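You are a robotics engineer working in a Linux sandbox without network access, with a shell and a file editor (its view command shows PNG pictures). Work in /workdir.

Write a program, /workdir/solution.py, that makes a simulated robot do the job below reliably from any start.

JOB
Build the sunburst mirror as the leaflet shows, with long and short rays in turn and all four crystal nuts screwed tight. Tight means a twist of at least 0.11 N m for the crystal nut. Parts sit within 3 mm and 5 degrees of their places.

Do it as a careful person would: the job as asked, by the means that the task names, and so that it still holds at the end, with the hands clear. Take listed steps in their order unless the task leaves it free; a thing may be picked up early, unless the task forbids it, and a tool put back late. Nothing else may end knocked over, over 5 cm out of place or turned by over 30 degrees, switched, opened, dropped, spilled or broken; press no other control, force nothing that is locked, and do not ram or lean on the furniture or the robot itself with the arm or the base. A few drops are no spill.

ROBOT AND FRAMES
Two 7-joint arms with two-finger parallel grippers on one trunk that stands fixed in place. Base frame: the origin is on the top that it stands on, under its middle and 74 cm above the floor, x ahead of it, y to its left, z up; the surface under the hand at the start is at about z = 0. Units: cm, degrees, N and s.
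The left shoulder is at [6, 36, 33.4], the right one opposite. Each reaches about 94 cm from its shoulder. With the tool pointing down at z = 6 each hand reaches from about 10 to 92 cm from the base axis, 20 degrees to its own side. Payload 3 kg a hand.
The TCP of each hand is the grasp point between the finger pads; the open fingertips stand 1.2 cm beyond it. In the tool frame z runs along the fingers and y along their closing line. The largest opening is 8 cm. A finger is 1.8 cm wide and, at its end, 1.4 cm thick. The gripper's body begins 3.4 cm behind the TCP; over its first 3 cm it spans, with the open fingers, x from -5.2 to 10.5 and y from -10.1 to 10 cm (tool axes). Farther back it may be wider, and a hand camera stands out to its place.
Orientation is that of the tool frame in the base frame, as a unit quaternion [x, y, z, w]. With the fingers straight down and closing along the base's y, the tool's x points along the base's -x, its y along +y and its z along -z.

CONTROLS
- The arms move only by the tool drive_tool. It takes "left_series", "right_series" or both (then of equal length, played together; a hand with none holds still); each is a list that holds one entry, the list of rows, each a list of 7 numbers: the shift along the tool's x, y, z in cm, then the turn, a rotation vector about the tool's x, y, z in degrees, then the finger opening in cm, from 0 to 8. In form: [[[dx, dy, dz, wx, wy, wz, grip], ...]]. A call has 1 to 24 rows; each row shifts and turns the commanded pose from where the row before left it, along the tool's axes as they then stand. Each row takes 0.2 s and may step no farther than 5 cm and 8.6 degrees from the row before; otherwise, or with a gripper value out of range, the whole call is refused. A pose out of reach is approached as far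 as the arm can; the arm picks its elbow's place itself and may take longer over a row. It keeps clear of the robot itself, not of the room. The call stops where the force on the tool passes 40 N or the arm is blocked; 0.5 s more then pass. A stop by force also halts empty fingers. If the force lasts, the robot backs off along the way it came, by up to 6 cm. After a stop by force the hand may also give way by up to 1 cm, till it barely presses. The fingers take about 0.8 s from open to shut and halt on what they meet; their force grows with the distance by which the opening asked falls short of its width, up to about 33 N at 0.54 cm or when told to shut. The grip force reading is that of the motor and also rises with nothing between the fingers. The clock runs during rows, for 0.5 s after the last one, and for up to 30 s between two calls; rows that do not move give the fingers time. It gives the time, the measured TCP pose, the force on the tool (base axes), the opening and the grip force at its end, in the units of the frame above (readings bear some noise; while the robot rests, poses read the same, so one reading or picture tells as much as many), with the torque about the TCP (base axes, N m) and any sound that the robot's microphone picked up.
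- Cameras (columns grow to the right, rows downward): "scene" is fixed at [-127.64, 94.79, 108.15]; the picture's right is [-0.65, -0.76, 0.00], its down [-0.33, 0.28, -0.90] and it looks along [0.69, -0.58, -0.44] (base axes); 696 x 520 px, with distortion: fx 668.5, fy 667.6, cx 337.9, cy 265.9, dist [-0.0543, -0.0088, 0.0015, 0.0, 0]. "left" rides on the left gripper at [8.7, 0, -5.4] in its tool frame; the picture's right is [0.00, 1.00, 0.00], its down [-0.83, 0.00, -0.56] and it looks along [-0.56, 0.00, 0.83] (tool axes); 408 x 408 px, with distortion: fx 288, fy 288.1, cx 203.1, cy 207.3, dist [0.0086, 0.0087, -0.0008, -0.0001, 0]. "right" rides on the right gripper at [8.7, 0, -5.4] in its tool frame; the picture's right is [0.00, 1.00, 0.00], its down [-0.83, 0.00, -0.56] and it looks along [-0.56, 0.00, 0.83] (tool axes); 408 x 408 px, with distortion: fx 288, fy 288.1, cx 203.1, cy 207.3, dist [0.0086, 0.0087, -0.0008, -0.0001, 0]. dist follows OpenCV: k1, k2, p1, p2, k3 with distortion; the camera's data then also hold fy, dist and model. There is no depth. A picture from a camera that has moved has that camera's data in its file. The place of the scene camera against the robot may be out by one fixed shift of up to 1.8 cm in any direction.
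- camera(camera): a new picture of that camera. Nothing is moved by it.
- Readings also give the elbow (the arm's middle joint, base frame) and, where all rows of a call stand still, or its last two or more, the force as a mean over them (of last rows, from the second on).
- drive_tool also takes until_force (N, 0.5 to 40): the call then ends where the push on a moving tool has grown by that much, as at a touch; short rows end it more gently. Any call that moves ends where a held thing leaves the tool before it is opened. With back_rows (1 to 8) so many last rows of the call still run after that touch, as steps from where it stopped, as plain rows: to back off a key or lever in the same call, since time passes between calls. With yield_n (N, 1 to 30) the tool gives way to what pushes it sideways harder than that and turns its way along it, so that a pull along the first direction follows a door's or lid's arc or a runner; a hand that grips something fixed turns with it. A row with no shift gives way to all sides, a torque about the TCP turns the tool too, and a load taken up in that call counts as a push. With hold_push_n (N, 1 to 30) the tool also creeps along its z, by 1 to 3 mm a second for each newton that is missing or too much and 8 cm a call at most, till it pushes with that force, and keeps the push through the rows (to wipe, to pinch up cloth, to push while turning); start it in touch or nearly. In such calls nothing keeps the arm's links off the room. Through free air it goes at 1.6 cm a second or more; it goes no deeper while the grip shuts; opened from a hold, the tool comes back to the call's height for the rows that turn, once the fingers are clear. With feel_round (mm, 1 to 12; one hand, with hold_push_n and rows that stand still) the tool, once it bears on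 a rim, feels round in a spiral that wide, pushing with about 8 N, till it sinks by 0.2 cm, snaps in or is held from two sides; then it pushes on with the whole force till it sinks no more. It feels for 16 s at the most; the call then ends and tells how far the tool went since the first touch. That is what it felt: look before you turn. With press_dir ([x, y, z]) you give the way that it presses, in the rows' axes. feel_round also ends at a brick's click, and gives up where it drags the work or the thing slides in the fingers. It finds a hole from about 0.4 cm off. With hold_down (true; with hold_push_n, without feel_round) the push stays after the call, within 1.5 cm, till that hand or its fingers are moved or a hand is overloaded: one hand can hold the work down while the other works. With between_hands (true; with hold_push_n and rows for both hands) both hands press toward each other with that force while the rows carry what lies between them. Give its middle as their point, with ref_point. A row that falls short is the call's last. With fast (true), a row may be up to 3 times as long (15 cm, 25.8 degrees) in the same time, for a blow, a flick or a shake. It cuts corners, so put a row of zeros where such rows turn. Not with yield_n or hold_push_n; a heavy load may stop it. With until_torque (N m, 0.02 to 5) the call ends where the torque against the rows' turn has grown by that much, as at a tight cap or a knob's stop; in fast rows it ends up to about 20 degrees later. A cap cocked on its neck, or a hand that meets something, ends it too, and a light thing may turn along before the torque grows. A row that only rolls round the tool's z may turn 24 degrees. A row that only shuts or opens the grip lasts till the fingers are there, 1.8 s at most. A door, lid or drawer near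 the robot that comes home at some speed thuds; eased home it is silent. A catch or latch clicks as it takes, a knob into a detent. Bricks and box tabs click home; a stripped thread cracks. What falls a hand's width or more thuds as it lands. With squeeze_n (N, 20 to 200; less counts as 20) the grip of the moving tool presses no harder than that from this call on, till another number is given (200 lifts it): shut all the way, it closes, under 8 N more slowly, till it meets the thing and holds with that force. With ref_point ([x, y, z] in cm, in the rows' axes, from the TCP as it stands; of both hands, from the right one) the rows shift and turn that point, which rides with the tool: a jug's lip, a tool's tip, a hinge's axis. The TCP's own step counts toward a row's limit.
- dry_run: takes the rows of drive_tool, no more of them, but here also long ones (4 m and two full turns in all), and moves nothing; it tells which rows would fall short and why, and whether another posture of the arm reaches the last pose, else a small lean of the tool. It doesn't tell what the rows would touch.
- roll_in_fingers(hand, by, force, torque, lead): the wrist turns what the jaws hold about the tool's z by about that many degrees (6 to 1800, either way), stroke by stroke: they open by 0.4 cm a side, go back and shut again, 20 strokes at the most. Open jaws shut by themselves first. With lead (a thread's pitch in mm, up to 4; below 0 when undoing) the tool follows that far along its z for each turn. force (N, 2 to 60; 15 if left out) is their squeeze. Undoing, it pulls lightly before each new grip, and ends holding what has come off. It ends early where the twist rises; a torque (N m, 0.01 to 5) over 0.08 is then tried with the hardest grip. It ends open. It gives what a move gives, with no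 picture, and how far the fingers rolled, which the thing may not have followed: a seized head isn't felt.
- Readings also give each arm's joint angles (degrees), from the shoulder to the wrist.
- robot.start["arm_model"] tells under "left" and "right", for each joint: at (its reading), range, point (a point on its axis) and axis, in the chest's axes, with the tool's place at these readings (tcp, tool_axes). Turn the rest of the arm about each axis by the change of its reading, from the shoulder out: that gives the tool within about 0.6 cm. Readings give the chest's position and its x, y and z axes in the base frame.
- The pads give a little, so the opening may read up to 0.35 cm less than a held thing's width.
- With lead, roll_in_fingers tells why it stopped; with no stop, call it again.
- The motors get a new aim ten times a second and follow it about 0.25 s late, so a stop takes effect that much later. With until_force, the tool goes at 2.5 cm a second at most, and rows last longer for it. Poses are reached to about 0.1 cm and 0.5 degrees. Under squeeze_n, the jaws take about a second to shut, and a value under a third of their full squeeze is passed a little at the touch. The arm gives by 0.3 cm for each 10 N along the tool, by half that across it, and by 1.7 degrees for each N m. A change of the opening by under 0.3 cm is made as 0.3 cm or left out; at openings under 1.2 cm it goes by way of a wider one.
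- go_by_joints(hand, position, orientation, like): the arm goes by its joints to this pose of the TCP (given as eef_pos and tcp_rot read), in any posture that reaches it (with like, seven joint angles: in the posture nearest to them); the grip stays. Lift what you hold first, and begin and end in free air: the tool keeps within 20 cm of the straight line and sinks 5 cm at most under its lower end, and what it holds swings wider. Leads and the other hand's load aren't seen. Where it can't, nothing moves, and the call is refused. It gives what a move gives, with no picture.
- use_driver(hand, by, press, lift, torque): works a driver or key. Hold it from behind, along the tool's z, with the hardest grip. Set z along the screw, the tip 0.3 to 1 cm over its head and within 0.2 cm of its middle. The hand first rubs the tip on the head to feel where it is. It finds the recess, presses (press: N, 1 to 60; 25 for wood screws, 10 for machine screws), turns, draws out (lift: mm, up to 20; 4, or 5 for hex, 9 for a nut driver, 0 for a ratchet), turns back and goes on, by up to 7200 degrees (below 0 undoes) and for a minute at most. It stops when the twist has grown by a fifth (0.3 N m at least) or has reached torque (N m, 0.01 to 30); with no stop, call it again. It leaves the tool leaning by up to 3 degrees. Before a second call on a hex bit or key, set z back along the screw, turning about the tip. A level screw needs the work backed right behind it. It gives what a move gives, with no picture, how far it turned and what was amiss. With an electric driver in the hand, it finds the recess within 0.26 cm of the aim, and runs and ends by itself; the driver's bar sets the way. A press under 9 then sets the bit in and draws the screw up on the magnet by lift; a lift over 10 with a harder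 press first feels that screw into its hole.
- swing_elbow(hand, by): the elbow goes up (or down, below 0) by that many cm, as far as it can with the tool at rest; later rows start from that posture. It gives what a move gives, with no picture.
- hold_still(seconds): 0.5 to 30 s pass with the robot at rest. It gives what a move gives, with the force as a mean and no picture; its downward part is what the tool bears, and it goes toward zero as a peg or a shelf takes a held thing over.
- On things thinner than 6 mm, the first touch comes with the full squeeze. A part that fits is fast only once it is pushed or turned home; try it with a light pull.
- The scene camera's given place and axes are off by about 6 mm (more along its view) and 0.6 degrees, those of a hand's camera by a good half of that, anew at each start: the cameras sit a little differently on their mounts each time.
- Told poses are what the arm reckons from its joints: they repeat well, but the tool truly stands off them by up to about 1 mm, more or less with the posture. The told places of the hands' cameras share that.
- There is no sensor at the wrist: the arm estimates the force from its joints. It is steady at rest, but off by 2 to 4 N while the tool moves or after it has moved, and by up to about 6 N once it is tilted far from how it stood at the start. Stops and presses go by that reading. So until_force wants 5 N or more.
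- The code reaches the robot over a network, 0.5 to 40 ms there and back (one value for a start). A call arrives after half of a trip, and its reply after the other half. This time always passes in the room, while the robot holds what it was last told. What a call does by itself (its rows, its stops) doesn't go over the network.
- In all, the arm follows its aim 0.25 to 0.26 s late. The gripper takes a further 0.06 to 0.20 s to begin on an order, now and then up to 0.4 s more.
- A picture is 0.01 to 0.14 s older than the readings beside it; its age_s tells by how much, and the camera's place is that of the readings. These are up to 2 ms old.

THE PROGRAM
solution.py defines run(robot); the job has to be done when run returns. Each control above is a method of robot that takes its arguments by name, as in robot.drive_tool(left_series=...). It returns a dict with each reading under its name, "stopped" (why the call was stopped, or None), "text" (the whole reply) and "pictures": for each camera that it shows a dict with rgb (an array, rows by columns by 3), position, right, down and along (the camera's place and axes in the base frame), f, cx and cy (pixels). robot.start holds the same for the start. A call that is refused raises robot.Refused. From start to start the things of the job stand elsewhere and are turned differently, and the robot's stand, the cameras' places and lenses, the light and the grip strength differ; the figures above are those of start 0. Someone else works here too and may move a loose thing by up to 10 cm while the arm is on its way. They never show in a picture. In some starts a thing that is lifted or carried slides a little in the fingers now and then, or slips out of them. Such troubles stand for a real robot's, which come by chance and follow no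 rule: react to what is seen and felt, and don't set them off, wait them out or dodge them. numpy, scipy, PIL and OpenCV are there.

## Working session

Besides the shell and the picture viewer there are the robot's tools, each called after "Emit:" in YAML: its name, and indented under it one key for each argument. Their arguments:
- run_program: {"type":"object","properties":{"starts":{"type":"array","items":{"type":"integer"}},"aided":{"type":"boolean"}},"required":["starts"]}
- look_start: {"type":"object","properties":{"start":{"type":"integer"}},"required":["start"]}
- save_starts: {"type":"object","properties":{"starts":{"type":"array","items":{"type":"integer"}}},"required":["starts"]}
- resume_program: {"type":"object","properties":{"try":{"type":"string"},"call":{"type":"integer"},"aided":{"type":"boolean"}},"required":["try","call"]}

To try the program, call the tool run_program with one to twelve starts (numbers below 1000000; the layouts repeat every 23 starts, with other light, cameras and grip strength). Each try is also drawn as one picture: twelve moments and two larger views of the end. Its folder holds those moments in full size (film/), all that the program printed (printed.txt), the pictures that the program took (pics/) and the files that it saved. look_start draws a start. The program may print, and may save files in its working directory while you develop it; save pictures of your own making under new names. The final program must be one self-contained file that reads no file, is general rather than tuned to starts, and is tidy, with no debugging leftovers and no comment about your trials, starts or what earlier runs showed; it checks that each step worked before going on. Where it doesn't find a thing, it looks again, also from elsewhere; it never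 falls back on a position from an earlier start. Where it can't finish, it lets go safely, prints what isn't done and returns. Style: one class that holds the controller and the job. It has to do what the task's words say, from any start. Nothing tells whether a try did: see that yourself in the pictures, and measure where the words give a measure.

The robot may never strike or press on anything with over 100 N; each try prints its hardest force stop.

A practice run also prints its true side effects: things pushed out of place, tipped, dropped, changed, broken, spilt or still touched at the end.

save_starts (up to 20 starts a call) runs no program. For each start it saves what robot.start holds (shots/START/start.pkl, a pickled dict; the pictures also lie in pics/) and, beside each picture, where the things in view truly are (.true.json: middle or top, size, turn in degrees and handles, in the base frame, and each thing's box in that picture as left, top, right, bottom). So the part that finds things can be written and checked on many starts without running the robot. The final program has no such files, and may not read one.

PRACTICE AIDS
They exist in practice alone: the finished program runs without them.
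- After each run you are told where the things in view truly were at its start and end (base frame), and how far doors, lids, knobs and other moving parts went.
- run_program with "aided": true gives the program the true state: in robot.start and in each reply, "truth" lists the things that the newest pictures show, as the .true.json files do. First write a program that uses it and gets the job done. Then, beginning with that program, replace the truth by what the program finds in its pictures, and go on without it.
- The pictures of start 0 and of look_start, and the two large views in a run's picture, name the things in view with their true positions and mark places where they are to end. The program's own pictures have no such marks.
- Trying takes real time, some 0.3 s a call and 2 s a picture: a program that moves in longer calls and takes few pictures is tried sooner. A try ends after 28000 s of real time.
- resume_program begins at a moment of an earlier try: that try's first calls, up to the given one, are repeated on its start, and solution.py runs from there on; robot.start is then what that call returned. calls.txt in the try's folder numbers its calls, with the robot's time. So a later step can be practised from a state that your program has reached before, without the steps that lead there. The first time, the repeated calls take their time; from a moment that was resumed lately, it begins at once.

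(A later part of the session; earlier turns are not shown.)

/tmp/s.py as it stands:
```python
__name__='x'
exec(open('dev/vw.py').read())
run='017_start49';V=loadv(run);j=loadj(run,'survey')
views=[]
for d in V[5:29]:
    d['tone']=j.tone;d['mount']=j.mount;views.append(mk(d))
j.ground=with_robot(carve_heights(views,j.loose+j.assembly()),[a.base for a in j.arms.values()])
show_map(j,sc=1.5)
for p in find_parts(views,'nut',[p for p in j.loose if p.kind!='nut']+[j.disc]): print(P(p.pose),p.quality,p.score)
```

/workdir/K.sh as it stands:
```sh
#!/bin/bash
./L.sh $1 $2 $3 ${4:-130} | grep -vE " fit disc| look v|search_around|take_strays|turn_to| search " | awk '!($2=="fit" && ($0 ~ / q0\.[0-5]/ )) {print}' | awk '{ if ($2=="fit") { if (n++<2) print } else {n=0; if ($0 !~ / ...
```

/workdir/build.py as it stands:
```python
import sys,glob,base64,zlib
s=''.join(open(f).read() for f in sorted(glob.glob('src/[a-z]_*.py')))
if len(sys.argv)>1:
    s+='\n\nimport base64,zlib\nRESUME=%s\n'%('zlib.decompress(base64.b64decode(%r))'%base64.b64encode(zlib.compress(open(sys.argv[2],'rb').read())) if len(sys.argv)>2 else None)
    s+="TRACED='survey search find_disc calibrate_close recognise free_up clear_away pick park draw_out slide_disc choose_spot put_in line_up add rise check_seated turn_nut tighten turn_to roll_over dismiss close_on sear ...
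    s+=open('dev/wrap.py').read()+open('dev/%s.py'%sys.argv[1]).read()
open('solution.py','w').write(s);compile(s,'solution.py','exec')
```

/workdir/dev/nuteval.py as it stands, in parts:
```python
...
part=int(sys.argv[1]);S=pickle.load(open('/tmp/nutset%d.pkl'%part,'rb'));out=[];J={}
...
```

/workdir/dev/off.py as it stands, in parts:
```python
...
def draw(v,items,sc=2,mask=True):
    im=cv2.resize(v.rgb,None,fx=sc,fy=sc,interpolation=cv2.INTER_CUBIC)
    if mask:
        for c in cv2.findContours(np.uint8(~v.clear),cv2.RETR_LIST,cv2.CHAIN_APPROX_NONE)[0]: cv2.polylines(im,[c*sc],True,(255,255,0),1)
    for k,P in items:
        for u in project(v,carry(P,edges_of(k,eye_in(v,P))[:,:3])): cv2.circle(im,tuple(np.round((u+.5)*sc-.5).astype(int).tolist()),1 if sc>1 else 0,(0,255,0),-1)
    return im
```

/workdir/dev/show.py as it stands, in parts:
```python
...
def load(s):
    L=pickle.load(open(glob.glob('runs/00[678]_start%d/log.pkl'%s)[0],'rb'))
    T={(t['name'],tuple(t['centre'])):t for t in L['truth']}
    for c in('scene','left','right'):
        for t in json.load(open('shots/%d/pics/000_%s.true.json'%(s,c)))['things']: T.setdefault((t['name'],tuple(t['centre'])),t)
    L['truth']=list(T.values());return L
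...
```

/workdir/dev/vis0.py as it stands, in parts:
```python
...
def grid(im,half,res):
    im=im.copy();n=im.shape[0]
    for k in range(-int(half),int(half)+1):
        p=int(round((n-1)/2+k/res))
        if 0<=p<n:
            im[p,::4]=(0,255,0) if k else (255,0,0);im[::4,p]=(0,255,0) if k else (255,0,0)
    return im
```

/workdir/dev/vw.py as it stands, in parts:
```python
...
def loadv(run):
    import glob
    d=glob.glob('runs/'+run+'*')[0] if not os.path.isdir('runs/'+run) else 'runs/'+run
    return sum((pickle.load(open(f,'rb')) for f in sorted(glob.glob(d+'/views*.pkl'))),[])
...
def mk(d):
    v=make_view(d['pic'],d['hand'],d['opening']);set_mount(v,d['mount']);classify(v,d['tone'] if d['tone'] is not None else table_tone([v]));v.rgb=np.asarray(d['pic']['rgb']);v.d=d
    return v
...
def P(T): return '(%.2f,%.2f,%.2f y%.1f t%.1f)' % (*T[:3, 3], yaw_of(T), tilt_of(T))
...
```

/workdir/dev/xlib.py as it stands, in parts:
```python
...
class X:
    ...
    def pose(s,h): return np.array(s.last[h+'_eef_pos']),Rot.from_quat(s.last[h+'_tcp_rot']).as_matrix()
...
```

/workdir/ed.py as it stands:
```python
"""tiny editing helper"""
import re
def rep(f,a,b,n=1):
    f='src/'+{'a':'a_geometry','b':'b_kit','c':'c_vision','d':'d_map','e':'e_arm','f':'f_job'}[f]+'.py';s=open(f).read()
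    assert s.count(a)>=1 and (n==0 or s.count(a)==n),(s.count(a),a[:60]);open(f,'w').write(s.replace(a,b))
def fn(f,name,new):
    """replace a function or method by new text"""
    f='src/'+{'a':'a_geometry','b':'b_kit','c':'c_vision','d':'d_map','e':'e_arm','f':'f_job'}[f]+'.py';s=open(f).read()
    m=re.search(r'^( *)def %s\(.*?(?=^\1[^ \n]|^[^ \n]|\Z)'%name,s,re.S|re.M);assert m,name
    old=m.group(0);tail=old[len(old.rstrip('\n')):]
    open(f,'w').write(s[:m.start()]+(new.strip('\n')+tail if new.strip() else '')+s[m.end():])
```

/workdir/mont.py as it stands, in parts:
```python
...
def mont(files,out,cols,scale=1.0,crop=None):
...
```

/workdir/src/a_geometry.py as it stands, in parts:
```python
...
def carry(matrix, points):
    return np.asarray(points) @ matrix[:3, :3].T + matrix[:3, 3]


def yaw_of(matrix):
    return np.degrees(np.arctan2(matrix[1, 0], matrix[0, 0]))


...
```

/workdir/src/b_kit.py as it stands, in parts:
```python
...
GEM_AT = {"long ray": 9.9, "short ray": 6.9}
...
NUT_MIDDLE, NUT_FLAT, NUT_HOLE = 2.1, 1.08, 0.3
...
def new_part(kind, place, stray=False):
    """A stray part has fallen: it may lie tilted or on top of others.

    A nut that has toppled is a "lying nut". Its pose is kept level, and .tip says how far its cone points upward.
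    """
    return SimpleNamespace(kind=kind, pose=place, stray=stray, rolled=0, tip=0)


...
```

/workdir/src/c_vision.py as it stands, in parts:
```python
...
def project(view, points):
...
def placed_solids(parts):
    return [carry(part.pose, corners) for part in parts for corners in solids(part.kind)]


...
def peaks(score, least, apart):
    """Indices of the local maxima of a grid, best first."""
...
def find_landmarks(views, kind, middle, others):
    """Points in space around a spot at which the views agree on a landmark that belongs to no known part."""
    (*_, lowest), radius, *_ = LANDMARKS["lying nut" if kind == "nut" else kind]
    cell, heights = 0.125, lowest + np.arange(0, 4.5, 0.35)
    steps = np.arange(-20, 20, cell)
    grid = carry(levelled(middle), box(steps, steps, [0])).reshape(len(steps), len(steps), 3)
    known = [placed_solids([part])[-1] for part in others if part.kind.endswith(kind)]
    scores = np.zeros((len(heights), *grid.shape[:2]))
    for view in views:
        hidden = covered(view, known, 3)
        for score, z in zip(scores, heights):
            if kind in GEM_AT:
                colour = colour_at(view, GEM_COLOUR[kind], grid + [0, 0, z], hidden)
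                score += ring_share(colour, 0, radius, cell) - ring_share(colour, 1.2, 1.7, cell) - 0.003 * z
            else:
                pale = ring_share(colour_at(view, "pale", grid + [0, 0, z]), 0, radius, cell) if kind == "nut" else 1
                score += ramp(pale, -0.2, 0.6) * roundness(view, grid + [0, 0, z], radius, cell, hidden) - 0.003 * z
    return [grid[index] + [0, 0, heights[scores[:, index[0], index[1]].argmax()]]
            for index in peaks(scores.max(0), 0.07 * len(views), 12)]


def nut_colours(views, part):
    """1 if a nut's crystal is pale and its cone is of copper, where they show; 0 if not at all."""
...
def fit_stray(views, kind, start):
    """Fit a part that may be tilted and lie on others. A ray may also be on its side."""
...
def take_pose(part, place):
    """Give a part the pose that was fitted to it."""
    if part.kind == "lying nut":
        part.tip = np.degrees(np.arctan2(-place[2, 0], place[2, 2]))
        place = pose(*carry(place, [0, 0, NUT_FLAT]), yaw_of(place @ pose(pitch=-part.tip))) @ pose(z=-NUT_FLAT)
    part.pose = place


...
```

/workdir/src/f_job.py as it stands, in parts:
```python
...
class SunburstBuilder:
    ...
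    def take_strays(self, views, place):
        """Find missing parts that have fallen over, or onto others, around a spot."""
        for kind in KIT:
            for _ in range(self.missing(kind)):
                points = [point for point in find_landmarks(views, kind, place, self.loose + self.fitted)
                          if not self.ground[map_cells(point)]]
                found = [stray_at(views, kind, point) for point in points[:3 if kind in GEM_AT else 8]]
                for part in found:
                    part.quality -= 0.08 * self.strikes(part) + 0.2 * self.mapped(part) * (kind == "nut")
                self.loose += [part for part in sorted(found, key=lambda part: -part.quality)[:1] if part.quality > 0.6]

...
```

View /workdir/runs/035_start102/film.png

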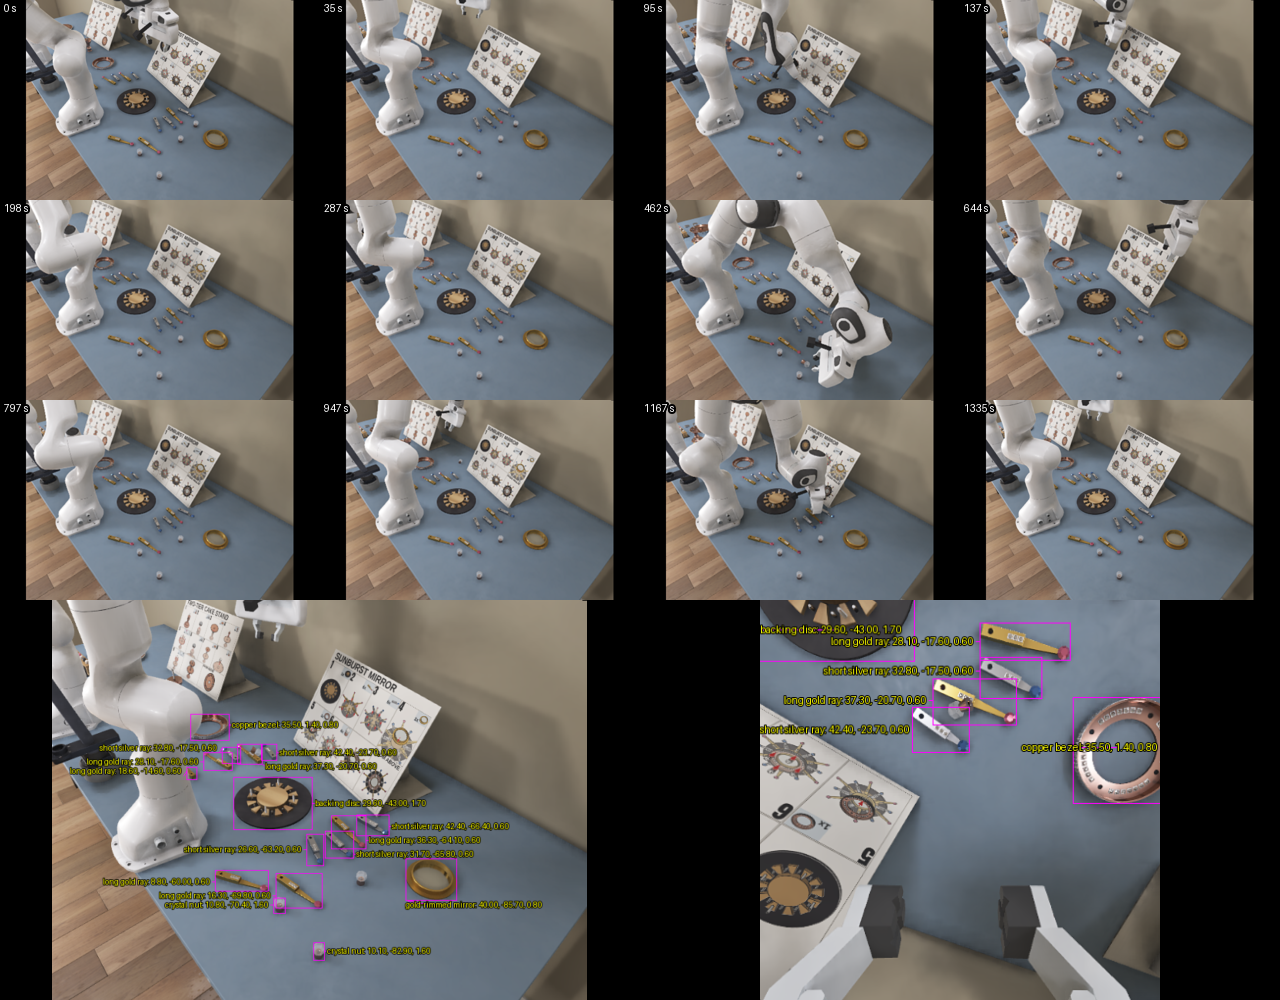

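```bash
cd /workdir && export OMP_NUM_THREADS=1 OPENBLAS_NUM_THREADS=1; cp -r src /tmp/src_bak9; cat dev/stray.py; cat dev/nuteval.py dev/nutshow.py; ls -la /tmp/nutset*; grep -n "nut" src/b_kit.py; grep -n "def peaks" -A8 src/c_vision.py
```

```text
"""stray.py RUN:i,j,k:kind ... : run the stray finder on saved views"""
__name__='x'
exec(open('dev/vw.py').read())
ims=[]
for a in sys.argv[1:]:
    r,idx,kind=a.split(':');V=loadv(r);kind=kind.replace('_',' ')
    if idx[0]=='t': i=next(k for k,d in enumerate(V) if d['time']>float(idx[1:]));idx=[i,i+1,i+2]
    else: idx=list(map(int,idx.split(',')))
    vs=[mk(V[i]) for i in idx];e=V[idx[0]];v=vs[0]
    for p in e['fitted']: p.pose=e['disc']@p.seat
    mid=pose(*(v.camera[:3,3]+v.camera[:3,2]*(-v.camera[2,3]/v.camera[2,2]))[:2])
    t=time.time();pts=find_landmarks(vs,kind,mid,e['fitted']+e['loose']);t1=time.time()-t
    parts=[stray_at(vs,kind,p) for p in pts[:12]]
    print(a,idx,'%.1fs %.1fs'%(t1,time.time()-t),len(pts))
    for p,q in zip(pts,parts): print('   ',p.round(1),q.kind,P(q.pose),'q%.2f'%q.quality, [roll_of(w,q) for w in vs] if kind in GEM_AT else '')
    best=max(parts,key=lambda p:p.quality) if parts else None
    ims.append(draw(v,[(best.kind,best.pose)] if best else [],2,False))
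n=len(ims);mont(ims,'v/a.png',2 if n<=4 else 3,.75 if n<=4 else .6)
__name__='x'
exec(open('dev/vw.py').read())
part=int(sys.argv[1]);S=pickle.load(open('/tmp/nutset%d.pkl'%part,'rb'));out=[];J={}
for c in S:
    j=J.setdefault(c['run'],None) or loadj(c['run'],'last');J[c['run']]=j
    vs=[mk(d) for d in c['views']];t=time.time();res=[];e=c['views'][-1]
    pts=find_landmarks(vs,'nut',pose(*c['pts'][0][:2]),e['fitted']+e['loose'])
    for n,p in enumerate(pts[:1]+[p for p in pts[1:] if not j.ground[map_cells(p)]][:5]):
        q=stray_at(vs,'nut',p);res.append((q.quality-.2*j.mapped(q)*(n>0),q.kind,q.pose@pose(z=NUT_FLAT,pitch=q.tip)@pose(z=-NUT_FLAT),n,(n,j.mapped(q)),q))
    out.append(dict(run=c['run'],idx=c['idx'],res=res,t=time.time()-t))
pickle.dump(out,open('/tmp/nutres%d.pkl'%part,'wb'))
__name__='x'
exec(open('dev/vw.py').read())
ims=[];n=0
for part in (0,1):
    S=pickle.load(open('/tmp/nutset%d.pkl'%part,'rb'));R=pickle.load(open('/tmp/nutres%d.pkl'%part,'rb'))
    for c,r in zip(S,R):
        res=sorted([x for x in r['res']],key=lambda x:-x[0]);n+=1
        if not res: print(n,c['run'],'none');continue
        q,k,T,g,col=res[0];v=mk(c['views'][0]);im=draw(v,[(k,T)],4,False)
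        u=(project(v,carry(T,LANDMARKS[k][0]))*4).astype(int)
        im=cv2.copyMakeBorder(im,200,200,200,200,0);u=np.clip(u,-60,1690)+200;im=im[u[1]-130:u[1]+130,u[0]-130:u[0]+130].copy()
        pitch=Rotation.from_matrix(T[:3,:3]).as_euler('ZYX',degrees=True)[1]
        cv2.putText(im,'%d %s%.0f q%.2f'%(n,k[0],pitch,q),(2,22),0,.8,(255,0,0),2)
        cv2.putText(im,'%.1f %.1f 2nd%.2f'%(col[0],col[1],res[1][0] if len(res)>1 else 0),(2,252),0,.8,(255,255,0),2);ims.append(im)
print(len(ims),np.mean([r['t'] for r in R]))
mont(ims[:64],'v/a.png',8,.72);mont(ims[64:],'v/b.png',8,.72)
-rw-r--r-- 1 agent agent 164590743 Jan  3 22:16 /tmp/nutset0.pkl
-rw-r--r-- 1 agent agent 123260867 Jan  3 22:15 /tmp/nutset1.pkl
19:LAID_DOWN = pose(-NUT_MIDDLE, 0, NUT_FLAT, pitch=90) @ pose(yaw=22.5)    # a nut in the frame of a lying nut
21:KIT = {"long ray": 6, "short ray": 6, "mirror": 1, "bezel": 1, "nut": 4}
28:    A nut that has toppled is a "lying nut". Its pose is kept level, and .tip says how far its cone points upward.
52:    if kind == "nut":
54:    if kind == "lying nut":
55:        return [carry(LAID_DOWN, corners) for corners in solids("nut")]
152:def nut_edges(eye):
153:    cone, crystal = (outline(corners, eye, 0.2) for corners in solids("nut"))
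159:def lying_nut_edges(eye):
161:    cone, crystal = (outline(corners, eye, 0.2) for corners in solids("nut"))
174:            "bezel": bezel_edges, "nut": nut_edges, "lying nut": lying_nut_edges}[kind](eye)
148:def peaks(score, least, apart):
149-    """Indices of the local maxima of a grid, best first."""
150-    score, found = score.copy(), []
151-    while score.max() > least and len(found) < 30:
152-        row, column = np.unravel_index(score.argmax(), score.shape)
153-        found.append((row, column))
154-        score[max(0, row - apart):row + apart + 1, max(0, column - apart):column + apart + 1] = -np.inf
155-    return found
156-
```

```bash
cd /workdir && export OMP_NUM_THREADS=1 OPENBLAS_NUM_THREADS=1; cat > /tmp/e.py <<'EOF'
import sys;sys.path.insert(0,'.')
from ed import *
rep('c','''    return [grid[index] + [0, 0, heights[scores[:, index[0], index[1]].argmax()]]
            for index in peaks(scores.max(0), 0.07 * len(views), 12)]
''','''    layers = [slice(0, 5), slice(5, 9), slice(9, 12)] if kind == "nut" else [slice(None)]
    found = [(scores[layer, row, column], heights[layer], grid[row, column])
             for layer in layers for row, column in peaks(scores[layer].max(0), 0.07 * len(views), 12)]
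    return [point + [0, 0, levels[values.argmax()]] for values, levels, point in sorted(found, key=lambda peak: -peak[0].max())]
''')
EOF
python /tmp/e.py; sed -i 's/pts\[:12\]/pts[:30]/; s/for p,q in zip(pts,parts): print(.   .,/for n,(p,q) in enumerate(zip(pts,parts)): q.quality>.4 and print("   ",n,/' dev/stray.py; python dev/stray.py 028_start129:241,242,243:nut 028_start118:176,177,178:nut
```

```text
028_start129:241,242,243:nut [241, 242, 243] 1.4s 21.6s 90
    0 [51.6  0.8  4.9] lying nut (51.78,0.89,3.99 y177.9 t0.0) q0.44 
    2 [58.8 -3.3  1.8] lying nut (58.92,-3.13,0.64 y-29.1 t0.0) q0.48 
    3 [51.1  1.3  3.9] lying nut (51.26,1.24,2.75 y-178.2 t0.0) q0.43 
    5 [58.6 -3.7  2.8] lying nut (58.62,-3.62,1.64 y-24.1 t0.0) q0.46 
    6 [51.2  1.9  2.5] lying nut (51.00,1.96,1.51 y-170.9 t0.0) q0.48 
    7 [56.7  5.   2.5] lying nut (56.64,5.00,1.33 y44.7 t0.0) q0.52 
    8 [56.8  4.7  2.8] nut (56.96,4.50,0.74 y1.6 t0.1) q0.46 
    9 [44.5 -6.7  2.1] nut (44.72,-6.78,0.12 y13.2 t0.5) q0.43 
    14 [52.7 -9.3  1.8] lying nut (52.83,-9.31,0.51 y-68.9 t0.0) q0.47 
    15 [56.5  4.5  4.2] lying nut (56.35,4.48,3.36 y45.1 t0.0) q0.46 
    19 [45.  -6.3  4.2] lying nut (44.88,-6.21,3.28 y-110.7 t0.0) q0.44 
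    25 [42.5  2.   2.1] nut (42.74,2.12,0.08 y15.0 t0.4) q0.50 
028_start118:176,177,178:nut [176, 177, 178] 1.2s 20.3s 90
    0 [ 48.2 -17.6   1.1] lying nut (48.33,-17.70,0.21 y-44.9 t0.0) q0.49 
    1 [40.4 -1.1  2.8] nut (40.35,-1.22,0.61 y0.2 t0.7) q0.47 
    2 [41.2  8.9  1.1] lying nut (41.19,8.93,0.21 y75.5 t0.0) q0.46 
    3 [ 40.6 -12.7   1.1] lying nut (40.54,-12.54,0.14 y-91.5 t0.0) q0.53 
    4 [41.9 -1.9  4.2] lying nut (41.82,-2.16,3.19 y-133.0 t0.0) q0.58 
    5 [33.6 -7.2  4.2] lying nut (33.67,-7.24,3.19 y-150.8 t0.0) q0.55 
    6 [40.4 -1.1  2.5] lying nut (40.31,-1.21,1.39 y-152.4 t0.0) q0.57 
    8 [42.1 -2.1  3.5] lying nut (42.28,-2.06,2.12 y150.2 t0.0) q0.79 
    9 [33.6 -7.7  2.8] lying nut (33.71,-7.60,1.99 y-149.6 t0.0) q0.60 
    10 [ 51.5 -10.6   1.1] lying nut (51.56,-10.52,-0.07 y-14.6 t0.0) q0.58 
    12 [33.5 -7.7  2.5] lying nut (33.58,-7.50,1.33 y-150.1 t0.0) q0.57 
    16 [ 44.4 -14.4   1.1] lying nut (44.36,-14.36,-0.02 y-151.0 t0.0) q0.43 
    17 [42.4 -5.4  3.5] lying nut (42.51,-5.34,2.30 y-100.3 t0.0) q0.52 
    18 [42.4 -2.1  2.5] lying nut (42.30,-2.10,1.97 y-90.0 t0.0) q0.72 
    19 [52.  -6.8  1.1] lying nut (51.81,-6.92,-0.24 y-93.7 t0.0) q0.46 
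    20 [45.1  6.4  1.1] lying nut (45.14,6.54,-0.08 y148.4 t0.0) q0.50 
    21 [38.7 -5.2  2.1] lying nut (38.82,-5.22,1.02 y-12.8 t0.0) q0.43 
    23 [ 32.6 -16.9   1.1] lying nut (32.59,-17.06,0.08 y-139.2 t0.0) q0.44 
    24 [38.9 -5.2  4.9] lying nut (38.80,-5.27,4.09 y4.8 t0.0) q0.46 
    26 [38.6 -5.1  2.8] lying nut (38.77,-5.21,1.70 y-17.8 t0.0) q0.40 
    27 [25.5 -3.1  1.4] nut (25.62,-3.21,-0.74 y30.0 t0.2) q0.41 
    28 [48.5  3.7  2.1] lying nut (48.52,3.73,0.94 y-21.9 t0.0) q0.46 
    29 [48.  -8.4  2.1] nut (47.80,-8.53,-0.17 y0.8 t0.4) q0.46 
```

View /workdir/v/a.png

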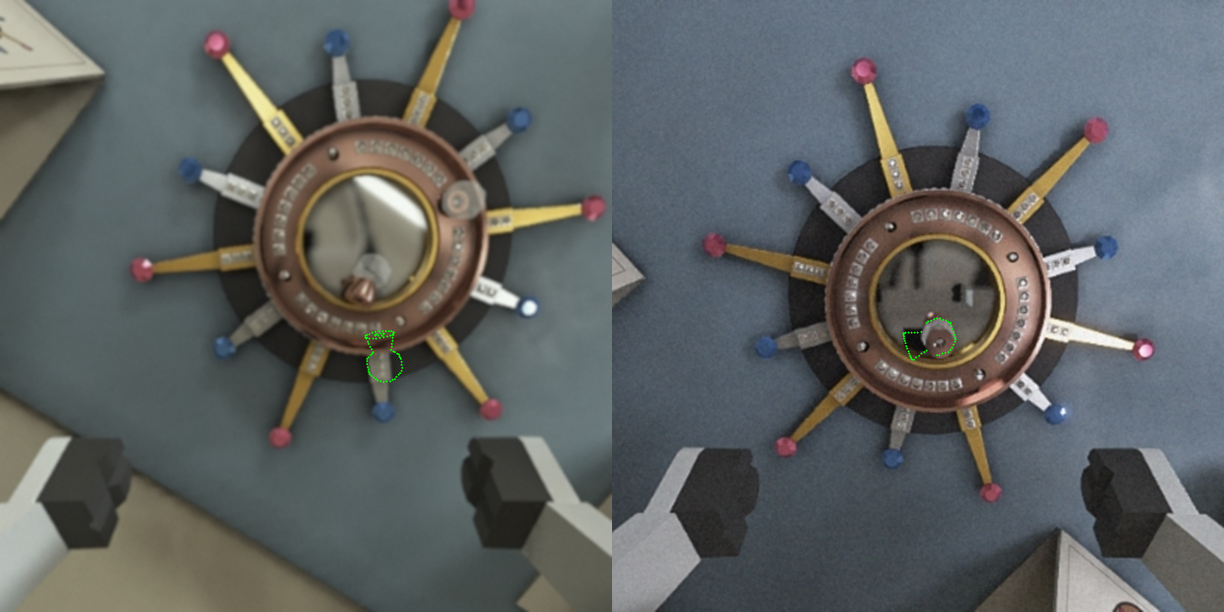

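```bash
cd /workdir && export OMP_NUM_THREADS=1 OPENBLAS_NUM_THREADS=1; cat > /tmp/t.py <<'EOF'
__name__='x';exec(open('dev/vw.py').read())
V=loadv('028_start129');vs=[mk(V[i]) for i in (241,242,243)];res=[]
for x,y,z in [(51.6,.8,4.9),(51.1,1.3,3.9),(51.2,1.6,3.2),(51.2,1.9,2.5)]:
    for pitch in (20,40,60):
        for yaw in range(0,360,30):
            f=fit_stray(vs,'lying nut',pose(x,y,z,yaw,-pitch)@pose(z=-NUT_FLAT));res.append((f.quality,f.count,nut_colours(vs,new_part('lying nut',f.pose)),f.pose))
            f=fit_stray(vs,'lying nut',pose(x,y,z,yaw,pitch)@pose(z=-NUT_FLAT));res.append((f.quality,f.count,nut_colours(vs,new_part('lying nut',f.pose)),f.pose))
res.sort(key=lambda r:-r[0])
for r in res[:5]: print(np.round(r[:3],2),P(r[3]),carry(r[3],[0,0,NUT_FLAT]).round(1))
ims=[]
for v in vs:
    im=draw(v,[('lying nut',res[0][3])],4,False);u=(project(v,np.array([51.5,1,3.5]))*4).astype(int);ims.append(im[u[1]-170:u[1]+170,u[0]-170:u[0]+170])
mont(ims,'v/a.png',3,1)
EOF
python /tmp/t.py
```

```text
[  0.56 161.     1.  ] (51.43,0.07,4.61 y-113.3 t55.7) [51.9  0.8  5.2]
[  0.55 231.     1.  ] (52.60,0.84,4.08 y-176.1 t42.3) [51.9  0.8  4.9]
[  0.54 193.     1.  ] (51.87,1.19,3.88 y-87.8 t17.3) [51.9  0.9  4.9]
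[  0.53 231.     1.  ] (52.22,0.87,4.04 y179.1 t23.8) [51.8  0.9  5. ]
[  0.53 233.     1.  ] (52.27,0.65,4.14 y151.8 t24.2) [51.9  0.9  5.1]
```

View /workdir/v/a.png

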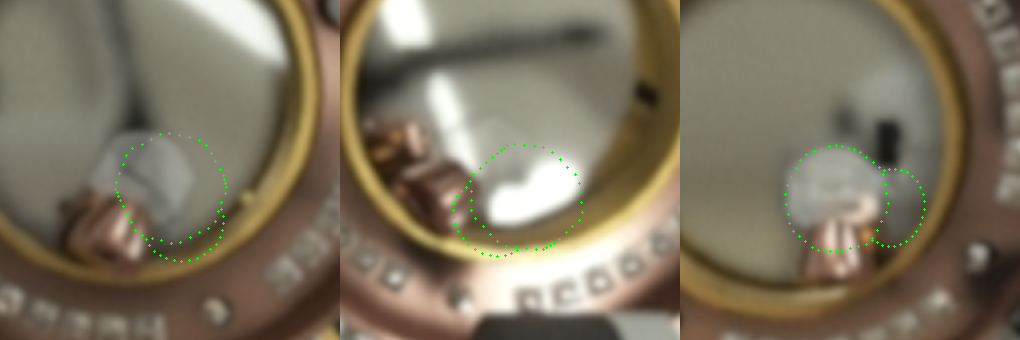

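```bash
cd /workdir && export OMP_NUM_THREADS=1 OPENBLAS_NUM_THREADS=1; cp /tmp/src_bak9/c_vision.py src/c_vision.py; cp /tmp/nutres0.pkl /tmp/nutres0_old.pkl; cp /tmp/nutres1.pkl /tmp/nutres1_old.pkl; cat > /tmp/e.py <<'EOF'
import sys;sys.path.insert(0,'.')
from ed import *
rep('c','''    known = [placed_solids([part])[-1] for part in others if part.kind.endswith(kind)]
''','''    alike = (kind, *GEM_AT) if kind == "nut" else kind
    known = [placed_solids([part])[-1] for part in others if part.kind.endswith(alike)]
''')
rep('c','''        place = pose(*carry(place, [0, 0, NUT_FLAT]), yaw_of(place @ pose(pitch=-part.tip))) @ pose(z=-NUT_FLAT)
''','''        x, y, z = carry(place, [0, 0, NUT_FLAT])
        place = pose(x, y, max(z - NUT_FLAT, 0), yaw_of(place @ pose(pitch=-part.tip)))
''')
rep('f','points[:3 if kind in GEM_AT else 8]','points[:3 if kind in GEM_AT else 10]')
EOF
python /tmp/e.py; python dev/stray.py 028_start118:176,177,178:nut 028_start127:191,192,193:nut | awk '$0!~/q0\.[45]/'; (python dev/nuteval.py 0 & python dev/nuteval.py 1; wait); cat > /tmp/t.py <<'EOF'
import pickle,numpy as np
from types import SimpleNamespace
n=0
for p in (0,1):
    A=pickle.load(open('/tmp/nutres%d_old.pkl'%p,'rb'));B=pickle.load(open('/tmp/nutres%d.pkl'%p,'rb'))
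    for a,b in zip(A,B):
        n+=1
        x,y=(max(r['res'],key=lambda r:r[0]) if r['res'] else (0,'',np.eye(4)) for r in (a,b))
        if abs(x[0]-y[0])>.05 or np.linalg.norm((x[2]-y[2])[:2,3])>.7: print(n,a['run'],a['idx'],round(x[0],2),x[1],x[2][:3,3].round(1),round(y[0],2),y[1],y[2][:3,3].round(1))
print(n)
EOF
python /tmp/t.py; ./K.sh 028_start127 0 9999 | awk '/v19[0-9]/{f=1} 1' | grep -n "DROP\|RECOVERED\|FAILED" | tail -12
```

```text
028_start118:176,177,178:nut [176, 177, 178] 2.0s 25.4s 30
    3 [42.1 -2.1  3.5] lying nut (42.28,-2.06,2.12 y150.2 t0.0) q0.79 
    17 [40.9  4.8  2.1] lying nut (40.77,4.70,1.09 y59.9 t0.0) q0.62 
028_start127:191,192,193:nut [191, 192, 193] 1.6s 26.9s 30
    0 [35.3  5.5  1.8] lying nut (35.32,5.60,0.08 y45.5 t0.0) q0.84 
Still running in the background as job /tmp/bash_jobs.1000/78b63bb9170e (pid 5704).
```

```bash
cd /workdir && tail -n +6 /tmp/bash_jobs.1000/78b63bb9170e/stdout | cut -c1-170; tail -3 /tmp/bash_jobs.1000/78b63bb9170e/stderr
```

```text
52 027_start126 [138, 139, 140] 0.5 nut [29.2  2.6  1.3] 0.76 lying nut [29.1  0.9  2.1]
95 027_start108 [210, 211, 212] 0.58 nut [42.  50.5 -0.2] 0.65 lying nut [43.5 50.   0.7]
96 027_start108 [216, 217, 218] 0.48 lying nut [36.6 55.7 -0. ] 0.64 lying nut [43.5 50.   0.6]
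97 027_start108 [224, 225, 226] 0.47 lying nut [42.3 48.3  0.9] 0.63 nut [42.1 50.4 -0.3]
98 027_start108 [228, 229, 230] 0.45 lying nut [42.3 48.2  0.9] 0.63 nut [42.1 50.5 -0.2]
144
827:1140.6 DROP (39.15,-1.61,5.40 y41.4 t19.9)
874:1212.2 RECOVERED 3 75 s
876:1216.3 DROP (48.12,-4.37,5.06 y-40.2 t18.4)
952:1394.5 RECOVERED 5 182 s
954:1399.3 DROP (44.26,-12.97,4.73 y89.6 t12.8)
1007:1497.8 RECOVERED 4 103 s
1009:1500.6 DROP (37.74,2.04,4.99 y55.9 t11.2)
1117:1732.1 FAILED too many
1131:1763.8 DROP (48.25,-2.94,5.28 y104.4 t17.8)
1162:1825.3 RECOVERED 2 74 s
1164:1829.9 DROP (50.22,-1.95,5.21 y-53.7 t15.2)
1219:2017.0 RECOVERED 5 192 s
```

```bash
cd /workdir && export OMP_NUM_THREADS=1 OPENBLAS_NUM_THREADS=1; sed -i 's/pts\[:30\]/pts[:10]/' dev/stray.py; python dev/stray.py 027_start108:210,211,212:nut 027_start126:138,139,140:nut | awk '$0!~/q0\.[45]/'; python dev/sim.py 0 0 9 2>&1 | tail -4 | cut -c1-200; python build.py m5
```

```text
027_start108:210,211,212:nut [210, 211, 212] 1.6s 9.4s 30
    5 [35.2 38.5  1.1] lying nut (35.13,38.50,0.00 y-120.4 t0.0) q0.62 
    7 [42.2 48.7  2.5] lying nut (42.23,48.78,1.25 y-93.4 t0.0) q0.61 
    9 [49.5 37.   4.9] lying nut (49.48,36.86,3.75 y-62.9 t0.0) q0.65 
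027_start126:138,139,140:nut [138, 139, 140] 1.5s 9.8s 30
    1 [29.   0.7  3.2] lying nut (29.12,0.93,2.11 y-124.7 t0.0) q0.76 
9 r 18 spot [45. 64.] {'park': 9, 'high': np.int64(0), 'slide': 1, 'reloc': 1, 'drag10/2.1': 1} z>2: 0.40 of 1825 16s ok
```

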